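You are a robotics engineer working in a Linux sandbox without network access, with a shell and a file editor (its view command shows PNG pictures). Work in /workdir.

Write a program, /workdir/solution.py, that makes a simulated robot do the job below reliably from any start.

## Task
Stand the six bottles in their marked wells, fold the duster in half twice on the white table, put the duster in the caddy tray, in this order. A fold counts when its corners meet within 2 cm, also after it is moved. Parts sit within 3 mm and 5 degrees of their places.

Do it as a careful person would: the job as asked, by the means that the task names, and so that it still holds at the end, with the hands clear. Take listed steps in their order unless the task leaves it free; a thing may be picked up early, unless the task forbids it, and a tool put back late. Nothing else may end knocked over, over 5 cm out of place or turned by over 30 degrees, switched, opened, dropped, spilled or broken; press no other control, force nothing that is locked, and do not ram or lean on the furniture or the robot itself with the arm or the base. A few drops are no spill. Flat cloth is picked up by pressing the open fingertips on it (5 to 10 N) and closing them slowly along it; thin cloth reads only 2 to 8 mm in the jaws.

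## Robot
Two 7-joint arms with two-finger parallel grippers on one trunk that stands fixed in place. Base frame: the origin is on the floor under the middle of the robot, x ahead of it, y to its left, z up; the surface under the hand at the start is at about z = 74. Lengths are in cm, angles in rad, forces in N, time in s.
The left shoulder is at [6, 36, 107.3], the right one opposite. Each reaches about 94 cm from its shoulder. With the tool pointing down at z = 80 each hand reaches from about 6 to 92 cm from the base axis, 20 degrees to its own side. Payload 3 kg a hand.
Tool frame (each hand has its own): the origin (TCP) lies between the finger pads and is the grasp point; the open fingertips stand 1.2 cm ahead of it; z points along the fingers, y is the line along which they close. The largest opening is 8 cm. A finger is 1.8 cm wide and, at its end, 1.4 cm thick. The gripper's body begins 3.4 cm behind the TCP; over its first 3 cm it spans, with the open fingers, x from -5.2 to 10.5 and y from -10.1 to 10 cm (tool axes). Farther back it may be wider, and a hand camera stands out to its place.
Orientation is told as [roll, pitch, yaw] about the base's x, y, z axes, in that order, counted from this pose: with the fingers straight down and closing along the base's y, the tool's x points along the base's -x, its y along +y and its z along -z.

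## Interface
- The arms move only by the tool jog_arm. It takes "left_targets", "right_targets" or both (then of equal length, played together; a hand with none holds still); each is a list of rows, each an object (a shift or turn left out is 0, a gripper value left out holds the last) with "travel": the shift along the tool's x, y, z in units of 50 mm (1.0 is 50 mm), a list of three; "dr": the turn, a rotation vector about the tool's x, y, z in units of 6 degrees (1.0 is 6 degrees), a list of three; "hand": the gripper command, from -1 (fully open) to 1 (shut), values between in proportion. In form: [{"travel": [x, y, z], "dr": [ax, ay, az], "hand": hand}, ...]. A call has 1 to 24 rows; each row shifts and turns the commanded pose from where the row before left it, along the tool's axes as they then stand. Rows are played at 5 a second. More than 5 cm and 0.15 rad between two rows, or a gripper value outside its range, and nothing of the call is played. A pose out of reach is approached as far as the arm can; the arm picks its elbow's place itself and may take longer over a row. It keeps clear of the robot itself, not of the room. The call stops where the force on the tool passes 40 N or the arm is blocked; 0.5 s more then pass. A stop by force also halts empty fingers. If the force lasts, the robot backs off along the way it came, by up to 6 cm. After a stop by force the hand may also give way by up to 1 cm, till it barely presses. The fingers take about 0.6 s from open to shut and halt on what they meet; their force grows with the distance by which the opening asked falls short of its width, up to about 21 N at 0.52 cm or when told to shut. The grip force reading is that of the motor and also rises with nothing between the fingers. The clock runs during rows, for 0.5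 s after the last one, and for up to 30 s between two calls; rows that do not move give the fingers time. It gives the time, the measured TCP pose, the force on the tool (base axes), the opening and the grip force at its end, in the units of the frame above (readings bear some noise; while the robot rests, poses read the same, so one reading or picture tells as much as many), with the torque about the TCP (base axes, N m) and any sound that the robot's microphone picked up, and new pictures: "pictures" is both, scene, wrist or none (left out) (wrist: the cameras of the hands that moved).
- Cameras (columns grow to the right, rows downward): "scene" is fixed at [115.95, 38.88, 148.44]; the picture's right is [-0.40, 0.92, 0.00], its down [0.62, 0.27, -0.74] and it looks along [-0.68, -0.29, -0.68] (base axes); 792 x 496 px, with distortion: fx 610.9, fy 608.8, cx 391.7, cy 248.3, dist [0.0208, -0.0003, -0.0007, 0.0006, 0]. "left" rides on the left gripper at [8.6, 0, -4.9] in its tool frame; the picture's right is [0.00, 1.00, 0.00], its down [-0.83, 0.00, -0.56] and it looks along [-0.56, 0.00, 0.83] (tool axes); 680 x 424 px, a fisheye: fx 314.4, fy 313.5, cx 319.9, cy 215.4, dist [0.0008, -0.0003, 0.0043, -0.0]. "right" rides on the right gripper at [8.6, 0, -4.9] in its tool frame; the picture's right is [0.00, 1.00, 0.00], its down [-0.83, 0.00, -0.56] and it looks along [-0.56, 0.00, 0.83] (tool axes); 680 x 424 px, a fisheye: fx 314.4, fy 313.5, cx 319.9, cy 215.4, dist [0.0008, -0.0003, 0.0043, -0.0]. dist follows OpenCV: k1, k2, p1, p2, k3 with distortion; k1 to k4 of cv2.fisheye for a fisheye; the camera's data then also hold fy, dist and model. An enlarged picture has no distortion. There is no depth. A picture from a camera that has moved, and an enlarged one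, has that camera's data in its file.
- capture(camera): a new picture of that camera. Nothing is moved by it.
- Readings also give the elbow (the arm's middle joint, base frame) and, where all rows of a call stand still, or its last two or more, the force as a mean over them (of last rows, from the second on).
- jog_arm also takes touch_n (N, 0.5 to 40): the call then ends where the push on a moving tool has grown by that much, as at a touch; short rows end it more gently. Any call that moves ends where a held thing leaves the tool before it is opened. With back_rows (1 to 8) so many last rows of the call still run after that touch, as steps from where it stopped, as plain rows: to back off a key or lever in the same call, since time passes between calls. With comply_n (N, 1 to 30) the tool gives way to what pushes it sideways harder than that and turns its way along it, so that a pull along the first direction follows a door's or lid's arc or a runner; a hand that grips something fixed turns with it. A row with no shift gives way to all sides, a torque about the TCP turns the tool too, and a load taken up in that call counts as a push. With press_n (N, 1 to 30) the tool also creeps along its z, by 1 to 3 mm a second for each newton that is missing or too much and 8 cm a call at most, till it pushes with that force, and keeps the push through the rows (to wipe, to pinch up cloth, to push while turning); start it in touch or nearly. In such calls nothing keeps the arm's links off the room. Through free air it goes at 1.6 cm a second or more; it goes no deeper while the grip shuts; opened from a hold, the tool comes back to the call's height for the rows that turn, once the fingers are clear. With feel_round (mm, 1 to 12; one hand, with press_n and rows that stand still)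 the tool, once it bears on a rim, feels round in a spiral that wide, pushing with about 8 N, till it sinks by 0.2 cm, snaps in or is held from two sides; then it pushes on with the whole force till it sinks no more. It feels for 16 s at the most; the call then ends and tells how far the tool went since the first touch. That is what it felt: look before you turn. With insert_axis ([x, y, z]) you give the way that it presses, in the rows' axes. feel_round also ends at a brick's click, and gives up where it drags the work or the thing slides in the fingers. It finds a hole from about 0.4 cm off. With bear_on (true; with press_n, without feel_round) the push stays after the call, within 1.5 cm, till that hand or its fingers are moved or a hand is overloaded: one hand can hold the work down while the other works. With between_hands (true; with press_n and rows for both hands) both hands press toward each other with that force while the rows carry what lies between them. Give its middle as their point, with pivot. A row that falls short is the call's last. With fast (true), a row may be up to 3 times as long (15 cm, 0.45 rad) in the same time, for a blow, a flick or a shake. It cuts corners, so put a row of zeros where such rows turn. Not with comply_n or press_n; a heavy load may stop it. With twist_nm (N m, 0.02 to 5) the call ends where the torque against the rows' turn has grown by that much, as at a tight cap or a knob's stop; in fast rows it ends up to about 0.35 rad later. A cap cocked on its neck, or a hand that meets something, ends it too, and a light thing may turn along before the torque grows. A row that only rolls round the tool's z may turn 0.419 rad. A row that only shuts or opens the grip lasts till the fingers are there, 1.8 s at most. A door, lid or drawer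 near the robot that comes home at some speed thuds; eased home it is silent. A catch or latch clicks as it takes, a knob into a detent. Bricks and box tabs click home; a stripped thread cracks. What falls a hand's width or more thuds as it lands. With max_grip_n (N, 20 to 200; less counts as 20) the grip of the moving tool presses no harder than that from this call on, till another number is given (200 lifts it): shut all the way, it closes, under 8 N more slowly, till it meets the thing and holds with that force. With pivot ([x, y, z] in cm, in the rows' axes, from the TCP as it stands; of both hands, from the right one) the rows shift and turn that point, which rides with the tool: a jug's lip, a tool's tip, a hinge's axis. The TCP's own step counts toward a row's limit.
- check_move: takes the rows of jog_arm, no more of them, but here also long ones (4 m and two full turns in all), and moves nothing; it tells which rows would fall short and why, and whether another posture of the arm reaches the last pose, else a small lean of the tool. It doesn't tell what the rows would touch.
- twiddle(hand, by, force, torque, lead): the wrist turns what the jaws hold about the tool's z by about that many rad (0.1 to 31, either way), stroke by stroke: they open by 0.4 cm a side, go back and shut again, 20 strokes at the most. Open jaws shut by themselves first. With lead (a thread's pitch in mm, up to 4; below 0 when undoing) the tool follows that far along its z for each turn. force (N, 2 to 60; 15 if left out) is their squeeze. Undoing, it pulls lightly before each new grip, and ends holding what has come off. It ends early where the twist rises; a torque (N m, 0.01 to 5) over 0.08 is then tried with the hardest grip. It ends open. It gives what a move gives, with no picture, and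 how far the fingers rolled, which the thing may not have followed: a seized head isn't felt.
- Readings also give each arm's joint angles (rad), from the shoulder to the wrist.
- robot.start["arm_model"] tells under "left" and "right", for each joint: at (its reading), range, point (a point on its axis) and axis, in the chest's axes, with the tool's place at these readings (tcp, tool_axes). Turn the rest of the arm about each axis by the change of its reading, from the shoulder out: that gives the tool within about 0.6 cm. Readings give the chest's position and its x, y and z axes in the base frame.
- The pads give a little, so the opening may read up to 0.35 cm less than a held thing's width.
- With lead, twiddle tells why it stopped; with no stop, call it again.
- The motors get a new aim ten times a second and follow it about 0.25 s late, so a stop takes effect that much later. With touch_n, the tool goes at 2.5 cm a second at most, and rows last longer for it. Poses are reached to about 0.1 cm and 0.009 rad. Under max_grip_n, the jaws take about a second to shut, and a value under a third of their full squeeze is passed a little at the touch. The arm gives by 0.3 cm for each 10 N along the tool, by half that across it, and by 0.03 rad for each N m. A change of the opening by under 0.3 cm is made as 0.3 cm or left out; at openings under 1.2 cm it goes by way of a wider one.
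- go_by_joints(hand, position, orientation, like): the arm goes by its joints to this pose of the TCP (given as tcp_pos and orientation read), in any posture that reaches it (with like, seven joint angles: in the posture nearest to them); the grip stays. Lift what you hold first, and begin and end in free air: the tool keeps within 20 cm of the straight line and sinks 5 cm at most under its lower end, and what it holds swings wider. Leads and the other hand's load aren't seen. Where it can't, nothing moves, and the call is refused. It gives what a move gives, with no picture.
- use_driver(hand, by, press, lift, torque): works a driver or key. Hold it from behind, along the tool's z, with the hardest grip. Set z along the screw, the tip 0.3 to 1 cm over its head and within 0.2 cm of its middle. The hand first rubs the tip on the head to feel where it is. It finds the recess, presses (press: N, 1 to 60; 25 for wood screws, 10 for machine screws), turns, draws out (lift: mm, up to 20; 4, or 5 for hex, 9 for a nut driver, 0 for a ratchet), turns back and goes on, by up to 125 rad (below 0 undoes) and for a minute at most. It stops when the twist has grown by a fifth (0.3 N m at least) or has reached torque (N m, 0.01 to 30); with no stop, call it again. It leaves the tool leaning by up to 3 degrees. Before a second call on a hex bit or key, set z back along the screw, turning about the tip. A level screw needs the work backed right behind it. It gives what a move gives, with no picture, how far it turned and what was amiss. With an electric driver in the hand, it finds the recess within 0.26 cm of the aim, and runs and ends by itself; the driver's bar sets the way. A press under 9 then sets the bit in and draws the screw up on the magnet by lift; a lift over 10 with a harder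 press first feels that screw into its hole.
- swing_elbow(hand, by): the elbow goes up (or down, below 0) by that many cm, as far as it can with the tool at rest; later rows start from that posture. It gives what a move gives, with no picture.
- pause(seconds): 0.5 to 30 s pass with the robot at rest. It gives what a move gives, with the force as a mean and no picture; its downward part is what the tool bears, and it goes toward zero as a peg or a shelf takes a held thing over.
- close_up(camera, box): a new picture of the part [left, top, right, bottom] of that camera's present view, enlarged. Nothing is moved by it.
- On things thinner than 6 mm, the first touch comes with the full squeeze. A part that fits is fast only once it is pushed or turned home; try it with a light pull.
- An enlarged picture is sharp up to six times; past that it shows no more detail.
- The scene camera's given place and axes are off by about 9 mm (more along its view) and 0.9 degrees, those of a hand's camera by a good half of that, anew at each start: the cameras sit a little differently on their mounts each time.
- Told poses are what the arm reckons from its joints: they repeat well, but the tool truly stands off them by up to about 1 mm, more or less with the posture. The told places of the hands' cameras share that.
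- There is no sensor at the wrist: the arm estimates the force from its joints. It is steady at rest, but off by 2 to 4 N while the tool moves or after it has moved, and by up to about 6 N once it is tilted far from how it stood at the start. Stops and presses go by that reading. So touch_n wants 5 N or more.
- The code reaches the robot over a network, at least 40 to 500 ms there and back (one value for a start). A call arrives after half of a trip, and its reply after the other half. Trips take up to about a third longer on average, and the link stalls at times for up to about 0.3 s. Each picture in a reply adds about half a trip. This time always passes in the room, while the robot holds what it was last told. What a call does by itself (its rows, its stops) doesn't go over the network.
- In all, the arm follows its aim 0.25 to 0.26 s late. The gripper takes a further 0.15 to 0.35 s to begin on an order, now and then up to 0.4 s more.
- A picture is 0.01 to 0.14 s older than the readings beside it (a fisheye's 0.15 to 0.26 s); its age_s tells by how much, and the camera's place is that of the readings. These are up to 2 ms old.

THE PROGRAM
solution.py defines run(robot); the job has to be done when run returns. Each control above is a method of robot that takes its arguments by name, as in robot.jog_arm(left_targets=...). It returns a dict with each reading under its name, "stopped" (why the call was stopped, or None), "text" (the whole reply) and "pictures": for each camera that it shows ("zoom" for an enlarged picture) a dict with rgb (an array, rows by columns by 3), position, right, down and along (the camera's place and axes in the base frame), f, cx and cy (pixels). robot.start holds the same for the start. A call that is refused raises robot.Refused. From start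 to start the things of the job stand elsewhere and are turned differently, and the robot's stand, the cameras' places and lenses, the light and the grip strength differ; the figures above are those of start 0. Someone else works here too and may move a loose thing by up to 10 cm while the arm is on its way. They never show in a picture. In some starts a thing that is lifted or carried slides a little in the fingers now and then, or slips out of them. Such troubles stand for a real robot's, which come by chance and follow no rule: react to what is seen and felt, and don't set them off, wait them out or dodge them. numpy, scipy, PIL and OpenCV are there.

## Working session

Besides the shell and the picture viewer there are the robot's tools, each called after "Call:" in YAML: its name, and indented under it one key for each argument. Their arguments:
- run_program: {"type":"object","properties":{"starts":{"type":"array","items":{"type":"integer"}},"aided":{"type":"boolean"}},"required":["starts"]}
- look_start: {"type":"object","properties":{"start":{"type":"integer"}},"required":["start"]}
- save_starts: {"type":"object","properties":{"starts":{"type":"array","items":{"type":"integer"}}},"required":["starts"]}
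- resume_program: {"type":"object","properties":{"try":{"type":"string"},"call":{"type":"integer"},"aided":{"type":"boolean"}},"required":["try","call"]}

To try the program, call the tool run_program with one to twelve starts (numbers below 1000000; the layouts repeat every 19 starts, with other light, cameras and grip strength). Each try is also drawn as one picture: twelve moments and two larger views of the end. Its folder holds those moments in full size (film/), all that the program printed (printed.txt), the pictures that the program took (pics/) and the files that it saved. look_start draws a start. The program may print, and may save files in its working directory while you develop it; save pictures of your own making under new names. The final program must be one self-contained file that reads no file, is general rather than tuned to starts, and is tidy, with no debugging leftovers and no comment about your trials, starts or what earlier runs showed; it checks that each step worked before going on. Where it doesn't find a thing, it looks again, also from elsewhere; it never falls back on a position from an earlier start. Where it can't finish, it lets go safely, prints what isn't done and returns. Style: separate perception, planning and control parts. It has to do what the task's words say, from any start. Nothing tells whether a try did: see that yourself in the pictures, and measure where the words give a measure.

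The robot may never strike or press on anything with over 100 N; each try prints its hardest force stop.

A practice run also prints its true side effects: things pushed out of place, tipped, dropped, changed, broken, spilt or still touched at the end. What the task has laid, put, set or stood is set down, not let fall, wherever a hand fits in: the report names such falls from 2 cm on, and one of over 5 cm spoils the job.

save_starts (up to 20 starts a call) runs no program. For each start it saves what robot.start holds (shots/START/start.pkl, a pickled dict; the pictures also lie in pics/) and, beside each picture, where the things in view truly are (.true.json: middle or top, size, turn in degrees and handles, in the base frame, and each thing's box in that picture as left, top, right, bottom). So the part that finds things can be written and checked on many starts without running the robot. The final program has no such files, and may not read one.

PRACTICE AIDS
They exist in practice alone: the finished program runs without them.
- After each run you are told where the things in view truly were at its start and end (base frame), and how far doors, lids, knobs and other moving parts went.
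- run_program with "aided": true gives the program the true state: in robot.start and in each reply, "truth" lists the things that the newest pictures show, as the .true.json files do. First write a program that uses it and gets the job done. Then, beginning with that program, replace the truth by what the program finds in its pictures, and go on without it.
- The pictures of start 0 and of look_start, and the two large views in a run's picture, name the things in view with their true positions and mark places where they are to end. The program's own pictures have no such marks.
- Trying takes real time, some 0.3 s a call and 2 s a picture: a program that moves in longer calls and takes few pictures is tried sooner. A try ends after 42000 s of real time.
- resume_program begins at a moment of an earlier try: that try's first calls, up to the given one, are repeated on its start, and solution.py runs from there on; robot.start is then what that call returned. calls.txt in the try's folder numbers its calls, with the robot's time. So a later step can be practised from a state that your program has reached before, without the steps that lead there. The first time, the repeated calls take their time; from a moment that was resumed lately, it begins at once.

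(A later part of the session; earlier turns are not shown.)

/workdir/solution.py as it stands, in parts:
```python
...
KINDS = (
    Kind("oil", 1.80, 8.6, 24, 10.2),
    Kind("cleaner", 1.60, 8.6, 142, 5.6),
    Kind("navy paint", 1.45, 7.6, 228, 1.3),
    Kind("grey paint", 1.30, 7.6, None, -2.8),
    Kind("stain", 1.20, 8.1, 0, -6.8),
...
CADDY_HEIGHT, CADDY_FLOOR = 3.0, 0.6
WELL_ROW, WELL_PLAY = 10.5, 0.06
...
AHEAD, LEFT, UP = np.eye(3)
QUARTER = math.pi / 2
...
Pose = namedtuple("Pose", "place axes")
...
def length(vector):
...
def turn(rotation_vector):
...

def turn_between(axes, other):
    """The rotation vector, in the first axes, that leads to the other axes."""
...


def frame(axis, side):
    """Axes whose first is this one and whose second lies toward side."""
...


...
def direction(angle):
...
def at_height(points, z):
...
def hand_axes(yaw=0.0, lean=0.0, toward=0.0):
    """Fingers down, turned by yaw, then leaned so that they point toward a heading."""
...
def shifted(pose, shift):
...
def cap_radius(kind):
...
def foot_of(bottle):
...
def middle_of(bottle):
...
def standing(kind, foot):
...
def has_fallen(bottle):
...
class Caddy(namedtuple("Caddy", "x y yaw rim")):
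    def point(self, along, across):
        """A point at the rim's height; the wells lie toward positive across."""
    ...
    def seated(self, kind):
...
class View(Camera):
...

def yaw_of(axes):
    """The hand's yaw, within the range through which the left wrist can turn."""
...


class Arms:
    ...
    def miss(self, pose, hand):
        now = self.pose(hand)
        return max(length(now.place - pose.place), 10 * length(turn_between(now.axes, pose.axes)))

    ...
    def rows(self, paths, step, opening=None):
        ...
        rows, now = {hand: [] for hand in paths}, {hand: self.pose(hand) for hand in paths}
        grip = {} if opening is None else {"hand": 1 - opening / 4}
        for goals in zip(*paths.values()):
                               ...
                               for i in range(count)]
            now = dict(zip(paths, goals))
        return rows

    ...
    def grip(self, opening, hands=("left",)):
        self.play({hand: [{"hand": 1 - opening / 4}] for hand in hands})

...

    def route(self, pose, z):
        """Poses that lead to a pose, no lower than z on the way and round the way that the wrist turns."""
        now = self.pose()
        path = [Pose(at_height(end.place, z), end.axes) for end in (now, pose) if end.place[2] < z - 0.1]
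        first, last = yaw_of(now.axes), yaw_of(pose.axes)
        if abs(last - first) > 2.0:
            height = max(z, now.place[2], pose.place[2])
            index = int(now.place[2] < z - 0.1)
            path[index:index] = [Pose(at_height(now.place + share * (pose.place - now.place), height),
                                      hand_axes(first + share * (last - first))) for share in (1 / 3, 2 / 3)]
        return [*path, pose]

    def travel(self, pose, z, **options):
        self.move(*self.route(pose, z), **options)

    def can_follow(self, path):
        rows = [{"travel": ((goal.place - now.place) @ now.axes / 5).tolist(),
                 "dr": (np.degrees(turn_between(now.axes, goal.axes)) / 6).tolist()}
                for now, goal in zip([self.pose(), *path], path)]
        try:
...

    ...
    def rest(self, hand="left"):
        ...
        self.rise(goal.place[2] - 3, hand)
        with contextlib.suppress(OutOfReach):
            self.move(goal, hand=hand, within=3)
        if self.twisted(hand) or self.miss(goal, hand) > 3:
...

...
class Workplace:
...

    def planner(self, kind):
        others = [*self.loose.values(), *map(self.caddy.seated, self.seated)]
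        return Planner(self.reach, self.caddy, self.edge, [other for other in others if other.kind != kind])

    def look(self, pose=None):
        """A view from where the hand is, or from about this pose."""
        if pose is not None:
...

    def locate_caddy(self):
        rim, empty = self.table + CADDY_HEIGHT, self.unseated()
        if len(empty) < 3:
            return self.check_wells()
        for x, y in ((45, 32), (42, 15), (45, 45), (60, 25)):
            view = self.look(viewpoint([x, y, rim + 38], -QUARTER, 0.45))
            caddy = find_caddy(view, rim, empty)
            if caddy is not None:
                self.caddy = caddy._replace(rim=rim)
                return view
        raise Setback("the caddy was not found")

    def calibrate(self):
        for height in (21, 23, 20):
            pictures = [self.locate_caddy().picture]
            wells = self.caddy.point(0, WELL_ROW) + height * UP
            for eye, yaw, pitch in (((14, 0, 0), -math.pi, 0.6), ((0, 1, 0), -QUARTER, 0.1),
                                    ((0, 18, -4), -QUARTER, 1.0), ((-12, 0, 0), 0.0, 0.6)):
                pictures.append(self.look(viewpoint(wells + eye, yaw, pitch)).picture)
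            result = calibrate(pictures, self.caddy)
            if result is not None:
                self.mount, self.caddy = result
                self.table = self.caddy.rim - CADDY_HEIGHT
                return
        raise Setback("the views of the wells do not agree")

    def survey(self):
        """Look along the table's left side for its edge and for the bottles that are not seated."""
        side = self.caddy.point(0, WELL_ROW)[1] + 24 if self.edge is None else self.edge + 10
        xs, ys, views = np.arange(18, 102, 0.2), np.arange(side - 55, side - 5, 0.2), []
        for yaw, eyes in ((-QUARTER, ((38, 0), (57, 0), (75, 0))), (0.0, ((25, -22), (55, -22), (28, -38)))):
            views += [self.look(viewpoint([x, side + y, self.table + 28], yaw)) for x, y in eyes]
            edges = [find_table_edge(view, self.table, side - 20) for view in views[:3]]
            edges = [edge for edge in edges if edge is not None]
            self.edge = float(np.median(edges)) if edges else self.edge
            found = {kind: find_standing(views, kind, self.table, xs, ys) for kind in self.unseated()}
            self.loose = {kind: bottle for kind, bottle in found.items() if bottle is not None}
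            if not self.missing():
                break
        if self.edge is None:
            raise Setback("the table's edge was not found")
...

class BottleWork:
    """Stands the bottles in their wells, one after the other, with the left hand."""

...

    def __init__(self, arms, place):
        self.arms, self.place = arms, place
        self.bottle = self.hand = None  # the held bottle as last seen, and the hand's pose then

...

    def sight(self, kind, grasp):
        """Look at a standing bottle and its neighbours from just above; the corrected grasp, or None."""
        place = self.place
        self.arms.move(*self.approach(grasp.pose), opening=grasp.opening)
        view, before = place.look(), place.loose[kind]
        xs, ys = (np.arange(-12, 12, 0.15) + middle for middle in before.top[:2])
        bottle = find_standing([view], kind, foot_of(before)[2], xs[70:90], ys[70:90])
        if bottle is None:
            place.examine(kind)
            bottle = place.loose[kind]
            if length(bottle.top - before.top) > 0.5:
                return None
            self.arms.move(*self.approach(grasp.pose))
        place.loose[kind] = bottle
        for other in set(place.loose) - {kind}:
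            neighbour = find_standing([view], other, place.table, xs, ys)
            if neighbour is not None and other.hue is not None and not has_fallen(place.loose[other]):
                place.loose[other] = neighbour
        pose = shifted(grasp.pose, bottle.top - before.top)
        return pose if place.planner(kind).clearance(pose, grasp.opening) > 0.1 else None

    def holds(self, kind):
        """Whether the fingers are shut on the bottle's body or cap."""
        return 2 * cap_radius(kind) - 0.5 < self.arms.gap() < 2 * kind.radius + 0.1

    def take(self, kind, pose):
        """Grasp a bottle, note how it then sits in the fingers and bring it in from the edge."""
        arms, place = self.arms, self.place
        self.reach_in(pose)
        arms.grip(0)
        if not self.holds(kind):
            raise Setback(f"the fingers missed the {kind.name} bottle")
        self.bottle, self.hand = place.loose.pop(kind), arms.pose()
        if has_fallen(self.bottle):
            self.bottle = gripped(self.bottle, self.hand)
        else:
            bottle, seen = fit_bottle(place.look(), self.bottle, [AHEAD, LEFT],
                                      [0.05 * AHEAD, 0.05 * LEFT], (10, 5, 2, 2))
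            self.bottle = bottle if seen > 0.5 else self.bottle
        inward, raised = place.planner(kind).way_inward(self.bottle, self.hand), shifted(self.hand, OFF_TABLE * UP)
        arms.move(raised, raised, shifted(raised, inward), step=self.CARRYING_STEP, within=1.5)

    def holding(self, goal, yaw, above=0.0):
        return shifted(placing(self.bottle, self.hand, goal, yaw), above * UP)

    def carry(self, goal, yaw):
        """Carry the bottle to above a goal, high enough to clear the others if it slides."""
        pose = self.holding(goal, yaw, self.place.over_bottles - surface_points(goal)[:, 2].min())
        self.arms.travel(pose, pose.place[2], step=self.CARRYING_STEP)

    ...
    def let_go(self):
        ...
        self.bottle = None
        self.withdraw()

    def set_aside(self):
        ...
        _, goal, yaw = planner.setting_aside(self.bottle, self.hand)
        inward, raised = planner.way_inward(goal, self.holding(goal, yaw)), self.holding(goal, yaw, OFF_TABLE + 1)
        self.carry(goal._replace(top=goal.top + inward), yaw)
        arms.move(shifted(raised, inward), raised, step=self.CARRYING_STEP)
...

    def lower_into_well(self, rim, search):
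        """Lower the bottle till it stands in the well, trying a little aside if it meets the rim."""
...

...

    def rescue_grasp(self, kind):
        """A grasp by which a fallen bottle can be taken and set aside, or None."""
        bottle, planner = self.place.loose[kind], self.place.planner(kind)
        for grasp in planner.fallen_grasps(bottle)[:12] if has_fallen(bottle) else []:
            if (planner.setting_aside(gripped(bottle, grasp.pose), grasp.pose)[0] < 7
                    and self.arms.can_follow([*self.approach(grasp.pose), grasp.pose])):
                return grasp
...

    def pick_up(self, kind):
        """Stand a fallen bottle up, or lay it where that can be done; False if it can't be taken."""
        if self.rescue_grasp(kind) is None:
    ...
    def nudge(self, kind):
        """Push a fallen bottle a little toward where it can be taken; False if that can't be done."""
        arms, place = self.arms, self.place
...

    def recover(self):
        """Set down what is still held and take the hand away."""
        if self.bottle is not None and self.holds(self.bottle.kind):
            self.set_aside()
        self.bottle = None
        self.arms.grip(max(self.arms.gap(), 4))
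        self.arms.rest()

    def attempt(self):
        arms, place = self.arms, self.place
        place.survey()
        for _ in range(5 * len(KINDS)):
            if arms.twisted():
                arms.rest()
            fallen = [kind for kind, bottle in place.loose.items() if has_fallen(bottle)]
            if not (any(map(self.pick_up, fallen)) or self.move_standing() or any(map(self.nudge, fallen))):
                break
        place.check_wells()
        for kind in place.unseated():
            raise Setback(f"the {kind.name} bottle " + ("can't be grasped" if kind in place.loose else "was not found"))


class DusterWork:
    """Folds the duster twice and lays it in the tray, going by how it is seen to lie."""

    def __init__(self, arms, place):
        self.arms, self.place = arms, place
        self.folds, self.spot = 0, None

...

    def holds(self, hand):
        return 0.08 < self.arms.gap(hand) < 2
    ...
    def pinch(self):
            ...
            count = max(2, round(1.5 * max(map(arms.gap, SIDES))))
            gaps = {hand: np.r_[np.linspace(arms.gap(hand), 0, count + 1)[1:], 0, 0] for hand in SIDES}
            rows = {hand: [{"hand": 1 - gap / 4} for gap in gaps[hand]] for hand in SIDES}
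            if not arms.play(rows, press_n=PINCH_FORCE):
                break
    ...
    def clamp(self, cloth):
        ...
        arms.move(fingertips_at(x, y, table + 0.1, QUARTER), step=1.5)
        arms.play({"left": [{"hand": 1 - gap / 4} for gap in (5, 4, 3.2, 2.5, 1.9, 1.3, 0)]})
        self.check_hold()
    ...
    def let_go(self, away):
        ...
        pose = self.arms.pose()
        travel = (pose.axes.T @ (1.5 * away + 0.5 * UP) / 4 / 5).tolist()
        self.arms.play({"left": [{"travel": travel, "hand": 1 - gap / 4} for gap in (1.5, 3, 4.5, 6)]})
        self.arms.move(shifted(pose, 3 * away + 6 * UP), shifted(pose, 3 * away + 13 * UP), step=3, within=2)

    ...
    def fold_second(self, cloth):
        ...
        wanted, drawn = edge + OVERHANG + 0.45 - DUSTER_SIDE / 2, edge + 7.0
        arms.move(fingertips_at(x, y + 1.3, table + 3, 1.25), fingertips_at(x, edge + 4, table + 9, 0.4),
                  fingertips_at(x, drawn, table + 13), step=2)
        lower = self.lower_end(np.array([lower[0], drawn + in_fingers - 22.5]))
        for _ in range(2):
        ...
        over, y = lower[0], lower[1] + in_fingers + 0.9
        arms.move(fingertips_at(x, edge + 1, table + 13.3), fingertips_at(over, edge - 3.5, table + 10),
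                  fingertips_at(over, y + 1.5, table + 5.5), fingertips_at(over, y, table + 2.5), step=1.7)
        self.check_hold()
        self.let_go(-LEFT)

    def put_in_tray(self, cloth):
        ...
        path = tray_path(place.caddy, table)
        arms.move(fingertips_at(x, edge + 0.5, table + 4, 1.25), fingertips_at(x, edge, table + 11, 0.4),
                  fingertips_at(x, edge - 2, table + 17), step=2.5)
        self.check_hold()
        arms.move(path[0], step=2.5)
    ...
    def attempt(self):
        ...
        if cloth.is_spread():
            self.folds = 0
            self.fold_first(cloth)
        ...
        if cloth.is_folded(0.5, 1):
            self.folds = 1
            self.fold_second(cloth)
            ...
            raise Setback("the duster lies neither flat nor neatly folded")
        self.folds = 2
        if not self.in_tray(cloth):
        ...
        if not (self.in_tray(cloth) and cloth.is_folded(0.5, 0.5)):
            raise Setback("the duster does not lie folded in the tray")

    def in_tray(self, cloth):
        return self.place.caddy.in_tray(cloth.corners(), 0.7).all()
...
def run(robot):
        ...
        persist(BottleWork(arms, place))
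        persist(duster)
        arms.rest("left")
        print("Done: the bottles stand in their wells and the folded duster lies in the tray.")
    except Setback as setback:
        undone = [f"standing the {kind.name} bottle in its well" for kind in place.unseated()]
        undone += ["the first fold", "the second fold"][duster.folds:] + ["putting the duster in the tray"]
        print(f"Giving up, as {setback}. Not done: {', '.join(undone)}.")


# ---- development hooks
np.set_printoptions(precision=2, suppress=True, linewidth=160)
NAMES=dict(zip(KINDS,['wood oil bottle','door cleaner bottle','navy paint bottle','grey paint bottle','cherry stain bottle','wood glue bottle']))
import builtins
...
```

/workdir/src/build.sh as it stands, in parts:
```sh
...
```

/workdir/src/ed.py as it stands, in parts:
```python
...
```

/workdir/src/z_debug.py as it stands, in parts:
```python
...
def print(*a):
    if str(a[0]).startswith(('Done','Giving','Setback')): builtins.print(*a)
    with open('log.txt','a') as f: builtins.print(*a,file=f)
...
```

```bash
cd /workdir/src; echo >> c_plan.py; python - <<'E'
from ed import *
sub(D,'''        return max(length(now.place - pose.place), 10 * length(turn_between(now.axes, pose.axes)))''',
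'''        return max(length(now.place - pose.place), 10 * length(turn_between(now.axes, pose.axes)))''')
between(D,'    def route(','    def travel(','''    def route(self, pose, z):
        """Poses that lead to a pose, no lower than z and the way round that the wrist can turn."""
        now = self.pose()
        up, down = ([Pose(at_height(end.place, z), end.axes)] if end.place[2] < z - 0.1 else []
                    for end in (now, pose))
        first, last = yaw_of(now.axes), yaw_of(pose.axes)
        height = max(z, now.place[2], pose.place[2])
        turning = [Pose(at_height(now.place + share * (pose.place - now.place), height),
                        hand_axes(first + share * (last - first)))
                   for share in (1 / 3, 2 / 3) if abs(last - first) > 2.0]
        return [*up, *turning, *down, pose]

''')
between(D,'    def planner(self','    def look(','''    def planner(self, kind):
        bottles = [*self.loose.values(), *map(self.caddy.seated, self.seated)]
        others = [bottle for bottle in bottles if bottle.kind != kind]
        return Planner(self.reach, self.caddy, self.edge, others)

''')
between(D,'    def locate_caddy(','class BottleWork','''    def locate_caddy(self):
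        """Find the caddy by its empty wells; returns the view."""
        rim = self.table + CADDY_HEIGHT
        for x, y in ((45, 32), (42, 15), (45, 45), (60, 25)):
            view = self.look(viewpoint([x, y, rim + 38], -QUARTER, 0.45))
            caddy = find_caddy(view, rim, self.unseated())
            if caddy is not None:
                self.caddy = caddy._replace(rim=rim)
                return view
        raise Setback("the caddy was not found")

    def update_caddy(self):
        if len(self.seated) > 3:
            self.check_wells()
        else:
            self.locate_caddy()

    def calibrate(self):
        """Look at the wells from several sides to learn the camera's mounting and their place."""
        for height in (21, 23, 20):
            pictures = [self.locate_caddy().picture]
            wells = self.caddy.point(0, WELL_ROW) + height * UP
            for eye, yaw, pitch in (((14, 0, 0), -math.pi, 0.6), ((0, 1, 0), -QUARTER, 0.1),
                                    ((0, 18, -4), -QUARTER, 1.0), ((-12, 0, 0), 0.0, 0.6)):
                pictures.append(self.look(viewpoint(wells + eye, yaw, pitch)).picture)
            result = calibrate(pictures, self.caddy)
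            if result is not None:
                self.mount, self.caddy = result
                self.table = self.caddy.rim - CADDY_HEIGHT
                return
        raise Setback("the views of the wells do not agree")

    def survey(self):
        """Look along the table's left side for its edge and for the bottles that are not seated."""
        side = self.caddy.point(0, WELL_ROW)[1] + 24 if self.edge is None else self.edge + 10
        xs, ys, views = np.arange(18, 102, 0.2), np.arange(side - 55, side - 5, 0.2), []
        for yaw, eyes in ((-QUARTER, ((38, 0), (57, 0), (75, 0))),
                          (0.0, ((25, -22), (55, -22), (28, -38)))):
            views += [self.look(viewpoint([x, side + y, self.table + 28], yaw)) for x, y in eyes]
            found = [find_standing(views, kind, self.table, xs, ys) for kind in self.unseated()]
            self.loose = {bottle.kind: bottle for bottle in found if bottle is not None}
            if not self.missing():
                break
        edges = [find_table_edge(view, self.table, side - 20) for view in views[:3]]
        edges = [edge for edge in edges if edge is not None]
        self.edge = float(np.median(edges)) if edges else self.edge
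        if self.edge is None:
            raise Setback("the table's edge was not found")
        if self.missing():
            self.check_wells()
        for kind in self.missing():
            self.search(views, kind, np.arange(18, 102, 0.3), self.edge + np.arange(-45, 2, 0.3))

    def search(self, views, kind, xs, ys):
        bottle = find_astray(views, kind, xs, ys, self.table + np.arange(1, 6, 0.35))
        if bottle is not None:
            self.loose[kind] = settled(views, bottle, self.caddy)

    def examine(self, kind):
        """Look closely, from three sides, for a bottle near where it was last seen."""
        x, y, _ = middle_of(self.loose.pop(kind))
        height, beside, behind = 22, np.clip(x, 44, 67), np.clip(x - 15, 30, 68)
        z, pitch = self.table + height, max(math.atan2(x - behind, height), 0.2)
        poses = [viewpoint([beside - 9, y + 8, z], -QUARTER, 0.4),
                 viewpoint([beside + 9, y + 8, z], -QUARTER, 0.4),
                 viewpoint([behind, y, z], 0.0, pitch)]
        self.search([self.look(pose) for pose in poses], kind, span(x, 13, 0.3), span(y, 13, 0.3))
        if kind not in self.loose:
            raise Setback(f"the {kind.name} bottle is no longer where it was")

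    def check_wells(self):
        """See where the caddy now is and which bottles stand in its wells."""
        kinds, confirmed = [kind for kind in KINDS if kind not in self.loose], set()
        for ahead in (0, -8, 8):
            eye = self.caddy.point(ahead, WELL_ROW + 18) + 19 * UP
            view = self.look(viewpoint(eye, self.caddy.yaw - QUARTER, 0.8))
            if len(self.seated) > 3:
                self.caddy = find_filled_caddy(view, self.caddy, self.seated) or self.caddy
            for kind in kinds:
                wanted = self.caddy.seated(kind)
                bottle, seen = fit_bottle(view, wanted, [AHEAD, LEFT])
                if seen > 0.55 and length(bottle.top - wanted.top) < 0.7:
                    confirmed.add(kind)
            if confirmed >= self.seated:
                break
        self.seated = confirmed


''')
between(D,'    def sight(','    def holding(','''    def sight(self, kind, grasp):
        """Look at a standing bottle and its neighbours from above; the corrected grasp, or None."""
        place = self.place
        self.arms.move(*self.approach(grasp.pose), opening=grasp.opening)
        view, before = place.look(), place.loose[kind]
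        x, y, floor = foot_of(before)
        bottle = find_standing([view], kind, floor, span(x, 1.5, 0.15), span(y, 1.5, 0.15))
        if bottle is None:
            place.examine(kind)
            bottle = place.loose[kind]
            if length(bottle.top - before.top) > 0.5:
                return None
            self.arms.move(*self.approach(grasp.pose))
        place.loose[kind] = bottle
        for other, known in place.loose.items():
            if other != kind and other.hue is not None and not has_fallen(known):
                place.loose[other] = find_standing([view], other, place.table, span(x, 12, 0.15),
                                                   span(y, 12, 0.15)) or known
        pose = shifted(grasp.pose, bottle.top - before.top)
        return pose if place.planner(kind).clearance(pose, grasp.opening) > 0.1 else None

    def holds(self, kind):
        """Whether the fingers are shut on the bottle's body or cap."""
        return 2 * cap_radius(kind) - 0.5 < self.arms.gap() < 2 * kind.radius + 0.1

    def take(self, kind, pose):
        """Grasp a bottle, note how it then sits in the fingers and bring it in from the edge."""
        arms, place = self.arms, self.place
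        self.reach_in(pose)
        arms.grip(0)
        if not self.holds(kind):
            raise Setback(f"the fingers missed the {kind.name} bottle")
        self.bottle, self.hand = place.loose.pop(kind), arms.pose()
        if has_fallen(self.bottle):
            self.bottle = gripped(self.bottle, self.hand)
        else:
            bottle, seen = fit_bottle(place.look(), self.bottle, [AHEAD, LEFT],
                                      [0.05 * AHEAD, 0.05 * LEFT], (10, 5, 2, 2))
            self.bottle = bottle if seen > 0.5 else self.bottle
        inward = place.planner(kind).way_inward(self.bottle, self.hand)
        raised = shifted(self.hand, OFF_TABLE * UP)
        arms.move(raised, raised, shifted(raised, inward), step=self.CARRYING_STEP, within=1.5)

''')
sub(D,'''    def holding(self, goal, yaw, above=0.0):
''','''    def holding(self, goal, yaw, above=0.0):
        """The pose that holds the bottle at a goal, or above it."""
''')
sub(D,'''        pose = self.holding(goal, yaw, self.place.over_bottles - surface_points(goal)[:, 2].min())''','''        pose = self.holding(goal, yaw, self.place.over_bottles - surface_points(goal)[:, 2].min())''')
sub(D,'''        inward, raised = planner.way_inward(goal, self.holding(goal, yaw)), self.holding(goal, yaw, OFF_TABLE + 1)
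''','''        inward = planner.way_inward(goal, self.holding(goal, yaw))
        raised = self.holding(goal, yaw, OFF_TABLE + 1)
''')
between(D,'    def lower_into_well(','    def rescue_grasp(','''    def set_down_here(self):
        pose = self.arms.pose()
        self.arms.feel(Pose(at_height(pose.place, self.place.table), pose.axes), 0.3)
        self.let_go()

    def lower_into_well(self, rim, search):
        """Lower the bottle till it stands in its well, trying aside if it meets the rim."""
        arms = self.arms
        for aside in (0 * UP, AHEAD, -AHEAD, LEFT, -LEFT):
            aim = shifted(rim, search * aside)
            arms.move(shifted(aim, 1.0 * UP), step=2)
            touched = any(arms.feel(shifted(aim, height * UP), 0.2)
                          for height in (0.6, 0.3, -WELL_DEPTH - 0.7))
            sunk = aim.place[2] - arms.pose().place[2]
            if touched and sunk > WELL_DEPTH - 0.8:
                return self.holds(self.bottle.kind)
            if abs(sunk) > 0.4:
                break
        return False

    def insert(self):
        """Carry the held bottle to its well and stand it there."""
        place, kind = self.place, self.bottle.kind
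        for attempt in range(4):
            yaw, expected = place.caddy.yaw, place.caddy.well(kind)
            self.carry(standing(kind, expected + 5.5 * direction(yaw)), yaw)
            well = fit_well(self.inspect(), kind, expected)
            if well is None:
                place.update_caddy()
                continue
            place.caddy = place.caddy.moved(well - expected)
            seat = self.holding(place.caddy.seated(kind), yaw)
            if place.planner(kind).clearance(seat, opening_for(kind)) < 0.05:
                raise Setback(f"the {kind.name} bottle has shifted too much in the fingers")
            self.carry(standing(kind, well), yaw)
            if self.lower_into_well(shifted(seat, WELL_DEPTH * UP), 0.12 + 0.05 * attempt):
                place.seated.add(kind)
                self.let_go()
                return
            if is_on_cap(kind, self.arms.gap()):
                break
        raise Setback(f"the {kind.name} bottle does not go into its well")

    def move_standing(self):
        """Seat the standing bottle that is best taken next, or bring it nearer; False if none."""
        options = []
        for kind, bottle in self.place.loose.items():
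            if not has_fallen(bottle):
                grasp, seats_it = self.place.planner(kind).standing_grasp(bottle)
                if grasp.pose is not None:
                    rank = grasp.cost + 1.5 * kind.height + 0.01 * bottle.top[0]
                    options.append((rank, kind, grasp, seats_it))
        if not options:
            return False
        _, kind, grasp, seats_it = min(options, key=lambda option: option[0])
        pose = self.sight(kind, grasp)
        if pose is not None:
            self.take(kind, pose)
            if seats_it:
                self.insert()
            else:
                self.set_aside()
        return True

''')
sub(D,'''        bottle, planner = self.place.loose[kind], self.place.planner(kind)
        for grasp in planner.fallen_grasps(bottle)[:12] if has_fallen(bottle) else []:''','''        bottle, planner = self.place.loose[kind], self.place.planner(kind)
        if not has_fallen(bottle):
            return None
        for grasp in planner.fallen_grasps(bottle)[:12]:''')
sub(D,'"""Stand a fallen bottle up, or lay it where that can be done; False if it can\'t be taken."""','"""Stand a fallen bottle up, or lay it where that can be done; False if it can\'t be had."""')
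sub(D,'"""Push a fallen bottle a little toward where it can be taken; False if that can\'t be done."""','"""Push a fallen bottle toward where it can be taken; False if that can\'t be done."""')
sub(D,'''                self.withdraw()
                place.locate_caddy()''','''                self.withdraw()
                place.update_caddy()''')
between(D,'''    def recover(self):
        """Set down what''','class DusterWork','''    def recover(self):
        """Set down what is still held and take the hand away."""
        for set_down in (self.set_aside, self.set_down_here):
            if self.bottle is not None and self.holds(self.bottle.kind):
                with contextlib.suppress(Setback):
                    set_down()
        self.bottle = None
        self.arms.grip(max(self.arms.gap(), 4))
        self.arms.rest()

    def attempt(self):
        arms, place = self.arms, self.place
        place.survey()
        for _ in range(5 * len(KINDS)):
            if arms.twisted():
                arms.rest()
            fallen = [kind for kind, bottle in place.loose.items() if has_fallen(bottle)]
            if not (any(map(self.pick_up, fallen)) or self.move_standing()
                    or any(map(self.nudge, fallen))):
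                break
        place.check_wells()
        if place.missing():
            raise Setback(f"the {place.missing()[0].name} bottle was not found")
        if place.unseated():
            raise Setback(f"the {place.unseated()[0].name} bottle can't be grasped")


''')
between(D,'''    def __init__(self, arms, place):
        self.arms, self.place = arms, place
        self.folds''','    def holds(self, hand)','''    STEPS = ("the first fold", "the second fold", "putting the duster in the tray")

    def __init__(self, arms, place):
        self.arms, self.place = arms, place
        self.steps_done = 0
        self.spot = None  # where to look for the duster first

    def find(self, height, z=0.2):
        """Look down on the duster where it should lie, and elsewhere if it isn't there."""
        place = self.place
        spots = list(self.spot + np.array([(0, 0), (-12, 8), (12, 8), (0, -12), (-25, 0)]))
        for _ in range(len(spots) + 2):
            x, y = spots.pop(0) if spots else self.spot
            eye = [max(x - 0.35 * height, 28), y, place.table + height]
            cloth = find_duster(place.look(viewpoint(eye, 0.0, 0.45)), place.table + z)
            if cloth is not None:
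                self.spot = cloth.middle()[:2]
                if cloth.whole and length(self.spot - [x, y]) < 8:
                    return cloth
                spots.insert(0, self.spot)
        raise Setback("the duster was not found")

''')
sub(D,'''            gaps = {hand: np.r_[np.linspace(arms.gap(hand), 0, count + 1)[1:], 0, 0] for hand in SIDES}
            rows = {hand: [{"hand": 1 - gap / 4} for gap in gaps[hand]] for hand in SIDES}
''','''            shares = np.r_[np.linspace(1, 0, count + 1)[1:], 0, 0]
            rows = {hand: [grip_row(share * arms.gap(hand)) for share in shares] for hand in SIDES}
''')
sub(D,'''def yaw_of(axes):''','''def grip_row(opening):
    return {"hand": 1 - float(opening) / 4}


def move_row(shift, by):
    """A row for a shift and a turn, both in the tool's axes."""
    return {"travel": (shift / 5).tolist(), "dr": (np.degrees(by) / 6).tolist()}


def yaw_of(axes):''')
between(D,'        grip = {} if opening is None','            now = dict(zip(paths','''        grip = {} if opening is None else grip_row(opening)
        for goals in zip(*paths.values()):
            legs = {hand: step_between(now[hand], goal) for hand, goal in zip(paths, goals)}
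            count = max(int(max(length(shift) / step, length(by) / 0.14)) + 1
                        for shift, by in legs.values())
            for hand, (shift, by) in legs.items():
                rows[hand] += [{**move_row(shift @ turn(by * i / count) / count, by / count), **grip}
                               for i in range(count)]
''')
sub(D,'''        now = self.pose(hand)
        return max(length(now.place - pose.place), 10 * length(turn_between(now.axes, pose.axes)))''','''        shift, by = step_between(self.pose(hand), pose)
        return max(length(shift), 10 * length(by))''')
between(A,'def turn_between(','def frame(','''def step_between(pose, other):
    """The shift and the rotation vector, in the first pose's axes, that lead to the other pose."""
    return ((other.place - pose.place) @ pose.axes,
            Rotation.from_matrix(pose.axes.T @ other.axes).as_rotvec())


''')
sub(D,'''        rows = [{"travel": ((goal.place - now.place) @ now.axes / 5).tolist(),
                 "dr": (np.degrees(turn_between(now.axes, goal.axes)) / 6).tolist()}
                for now, goal in zip([self.pose(), *path], path)]''','''        rows = [move_row(*step_between(now, goal)) for now, goal in zip([self.pose(), *path], path)]''')
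sub(D,'''{hand: [{"hand": 1 - opening / 4}] for hand in hands}''','''{hand: [grip_row(opening)] for hand in hands}''')
sub(D,'''[{"hand": 1 - gap / 4} for gap in (5, 4''','''[grip_row(gap) for gap in (5, 4''')
sub(D,'''        travel = (pose.axes.T @ (1.5 * away + 0.5 * UP) / 4 / 5).tolist()
        self.arms.play({"left": [{"travel": travel, "hand": 1 - gap / 4} for gap in (1.5, 3, 4.5, 6)]})
        self.arms.move(shifted(pose, 3 * away + 6 * UP), shifted(pose, 3 * away + 13 * UP), step=3, within=2)''',
'''        drawing = move_row((1.5 * away + 0.5 * UP) @ pose.axes / 4, np.zeros(3))
        self.arms.play({"left": [{**drawing, **grip_row(gap)} for gap in (1.5, 3, 4.5, 6)]})
        self.arms.move(*(shifted(pose, 3 * away + z * UP) for z in (6, 13)), step=3, within=2)''')
sub(D,'''        arms.move(fingertips_at(x, y + 1.3, table + 3, 1.25), fingertips_at(x, edge + 4, table + 9, 0.4),
                  fingertips_at(x, drawn, table + 13), step=2)''','''        arms.move(fingertips_at(x, y + 1.3, table + 3, 1.25),
                  fingertips_at(x, edge + 4, table + 9, 0.4),
                  fingertips_at(x, drawn, table + 13), step=2)''')
sub(D,'''        arms.move(fingertips_at(x, edge + 1, table + 13.3), fingertips_at(over, edge - 3.5, table + 10),
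                  fingertips_at(over, y + 1.5, table + 5.5), fingertips_at(over, y, table + 2.5), step=1.7)''','''        arms.move(fingertips_at(x, edge + 1, table + 13.3),
                  fingertips_at(over, edge - 3.5, table + 10),
                  fingertips_at(over, y + 1.5, table + 5.5),
                  fingertips_at(over, y, table + 2.5), step=1.7)''')
sub(D,'''        arms.move(fingertips_at(x, edge + 0.5, table + 4, 1.25), fingertips_at(x, edge, table + 11, 0.4),
                  fingertips_at''','''        arms.move(fingertips_at(x, edge + 0.5, table + 4, 1.25),
                  fingertips_at(x, edge, table + 11, 0.4),
                  fingertips_at''')
sub(D,'''                with contextlib.suppress(OutOfReach):
                    arms.follow({hand: [shifted(pose, shift)] for hand, pose in lifted.items()}, step=2, within=2)''','''                paths = {hand: [shifted(pose, shift)] for hand, pose in lifted.items()}
                with contextlib.suppress(Setback):
                    arms.follow(paths, step=2, within=2)''')
sub(D,'self.folds = 0','self.steps_done = 0'); sub(D,'self.folds = 1','self.steps_done = 1'); sub(D,'self.folds = 2','self.steps_done = 2')
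sub(D,'''            raise Setback("the duster does not lie folded in the tray")
''','''            raise Setback("the duster does not lie folded in the tray")
        self.steps_done = 3
''')
between(D,'''        persist(duster)
''',None,'''        persist(duster)
        place.check_wells()
        arms.rest("left")
    except Setback as setback:
        print(f"Giving up, as {setback}.")
    undone = [f"standing the {kind.name} bottle in its well" for kind in place.unseated()]
    undone += duster.STEPS[duster.steps_done:]
    if undone:
        print(f"Not done: {', '.join(undone)}.")
    else:
        print("Done: the bottles stand in their wells and the folded duster lies in the tray.")
''')
sub(Z,"startswith(('Done','Giving','Setback'))","startswith(('Done','Giving','Setback','Not done'))")
E
sh build.sh; awk 'length>100{print FNR": "$0}' ../solution.py; grep -n "turn_between\|\.folds\|is_rectangle\|CADDY_FLOOR" ../solution.py z_debug.py; python - <<'E'
import ast,builtins,symtable
s=open('/workdir/solution.py').read()
import importlib.util
sp=importlib.util.spec_from_file_location('s','/workdir/solution.py'); M=importlib.util.module_from_spec(sp); sp.loader.exec_module(M)
def walk(t):
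    for x in t.get_symbols():
        if x.is_global() and x.is_referenced() and not hasattr(M,x.get_name()) and not hasattr(builtins,x.get_name()): print('undefined',t.get_name(),x.get_name())
    for c in t.get_children(): walk(c)
walk(symtable.symtable(s,'s','exec'))
E
```

```text
991:                 rows[hand] += [{**move_row(shift @ turn(by * i / count) / count, by / count), **grip}
../solution.py:43:CADDY_HEIGHT, CADDY_FLOOR = 3.0, 0.6
../solution.py:44:WELL_ROW, WELL_PLAY, WELL_DEPTH = 10.5, 0.06, CADDY_HEIGHT - CADDY_FLOOR
../solution.py:1078:        return self.table + CADDY_FLOOR + TALLEST + FINGERTIP + 2
../solution.py:1609:            cloth = self.find(26, CADDY_FLOOR + 0.4)
```

```bash
cd /workdir/src; python - <<'E'
from ed import *
sub(D,'''                rows[hand] += [{**move_row(shift @ turn(by * i / count) / count, by / count), **grip}
                               for i in range(count)]
''','''                shift, by = shift / count, by / count
                rows[hand] += [{**move_row(shift @ turn(i * by), by), **grip} for i in range(count)]
''')
E
sh build.sh; awk 'length>100{print FNR": "$0}' ../solution.py; wc -l ../solution.py; python t19.py 2>&1 | tail -5; sh build.sh z_debug.py
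```

```text
1650 ../solution.py
Traceback (most recent call last):
  File "/workdir/src/t19.py", line 3, in <module>
    S.G['arms']=type('a',(),{'state':{'time_s':0}})
    ^^^
AttributeError: module 'solution' has no attribute 'G'
```

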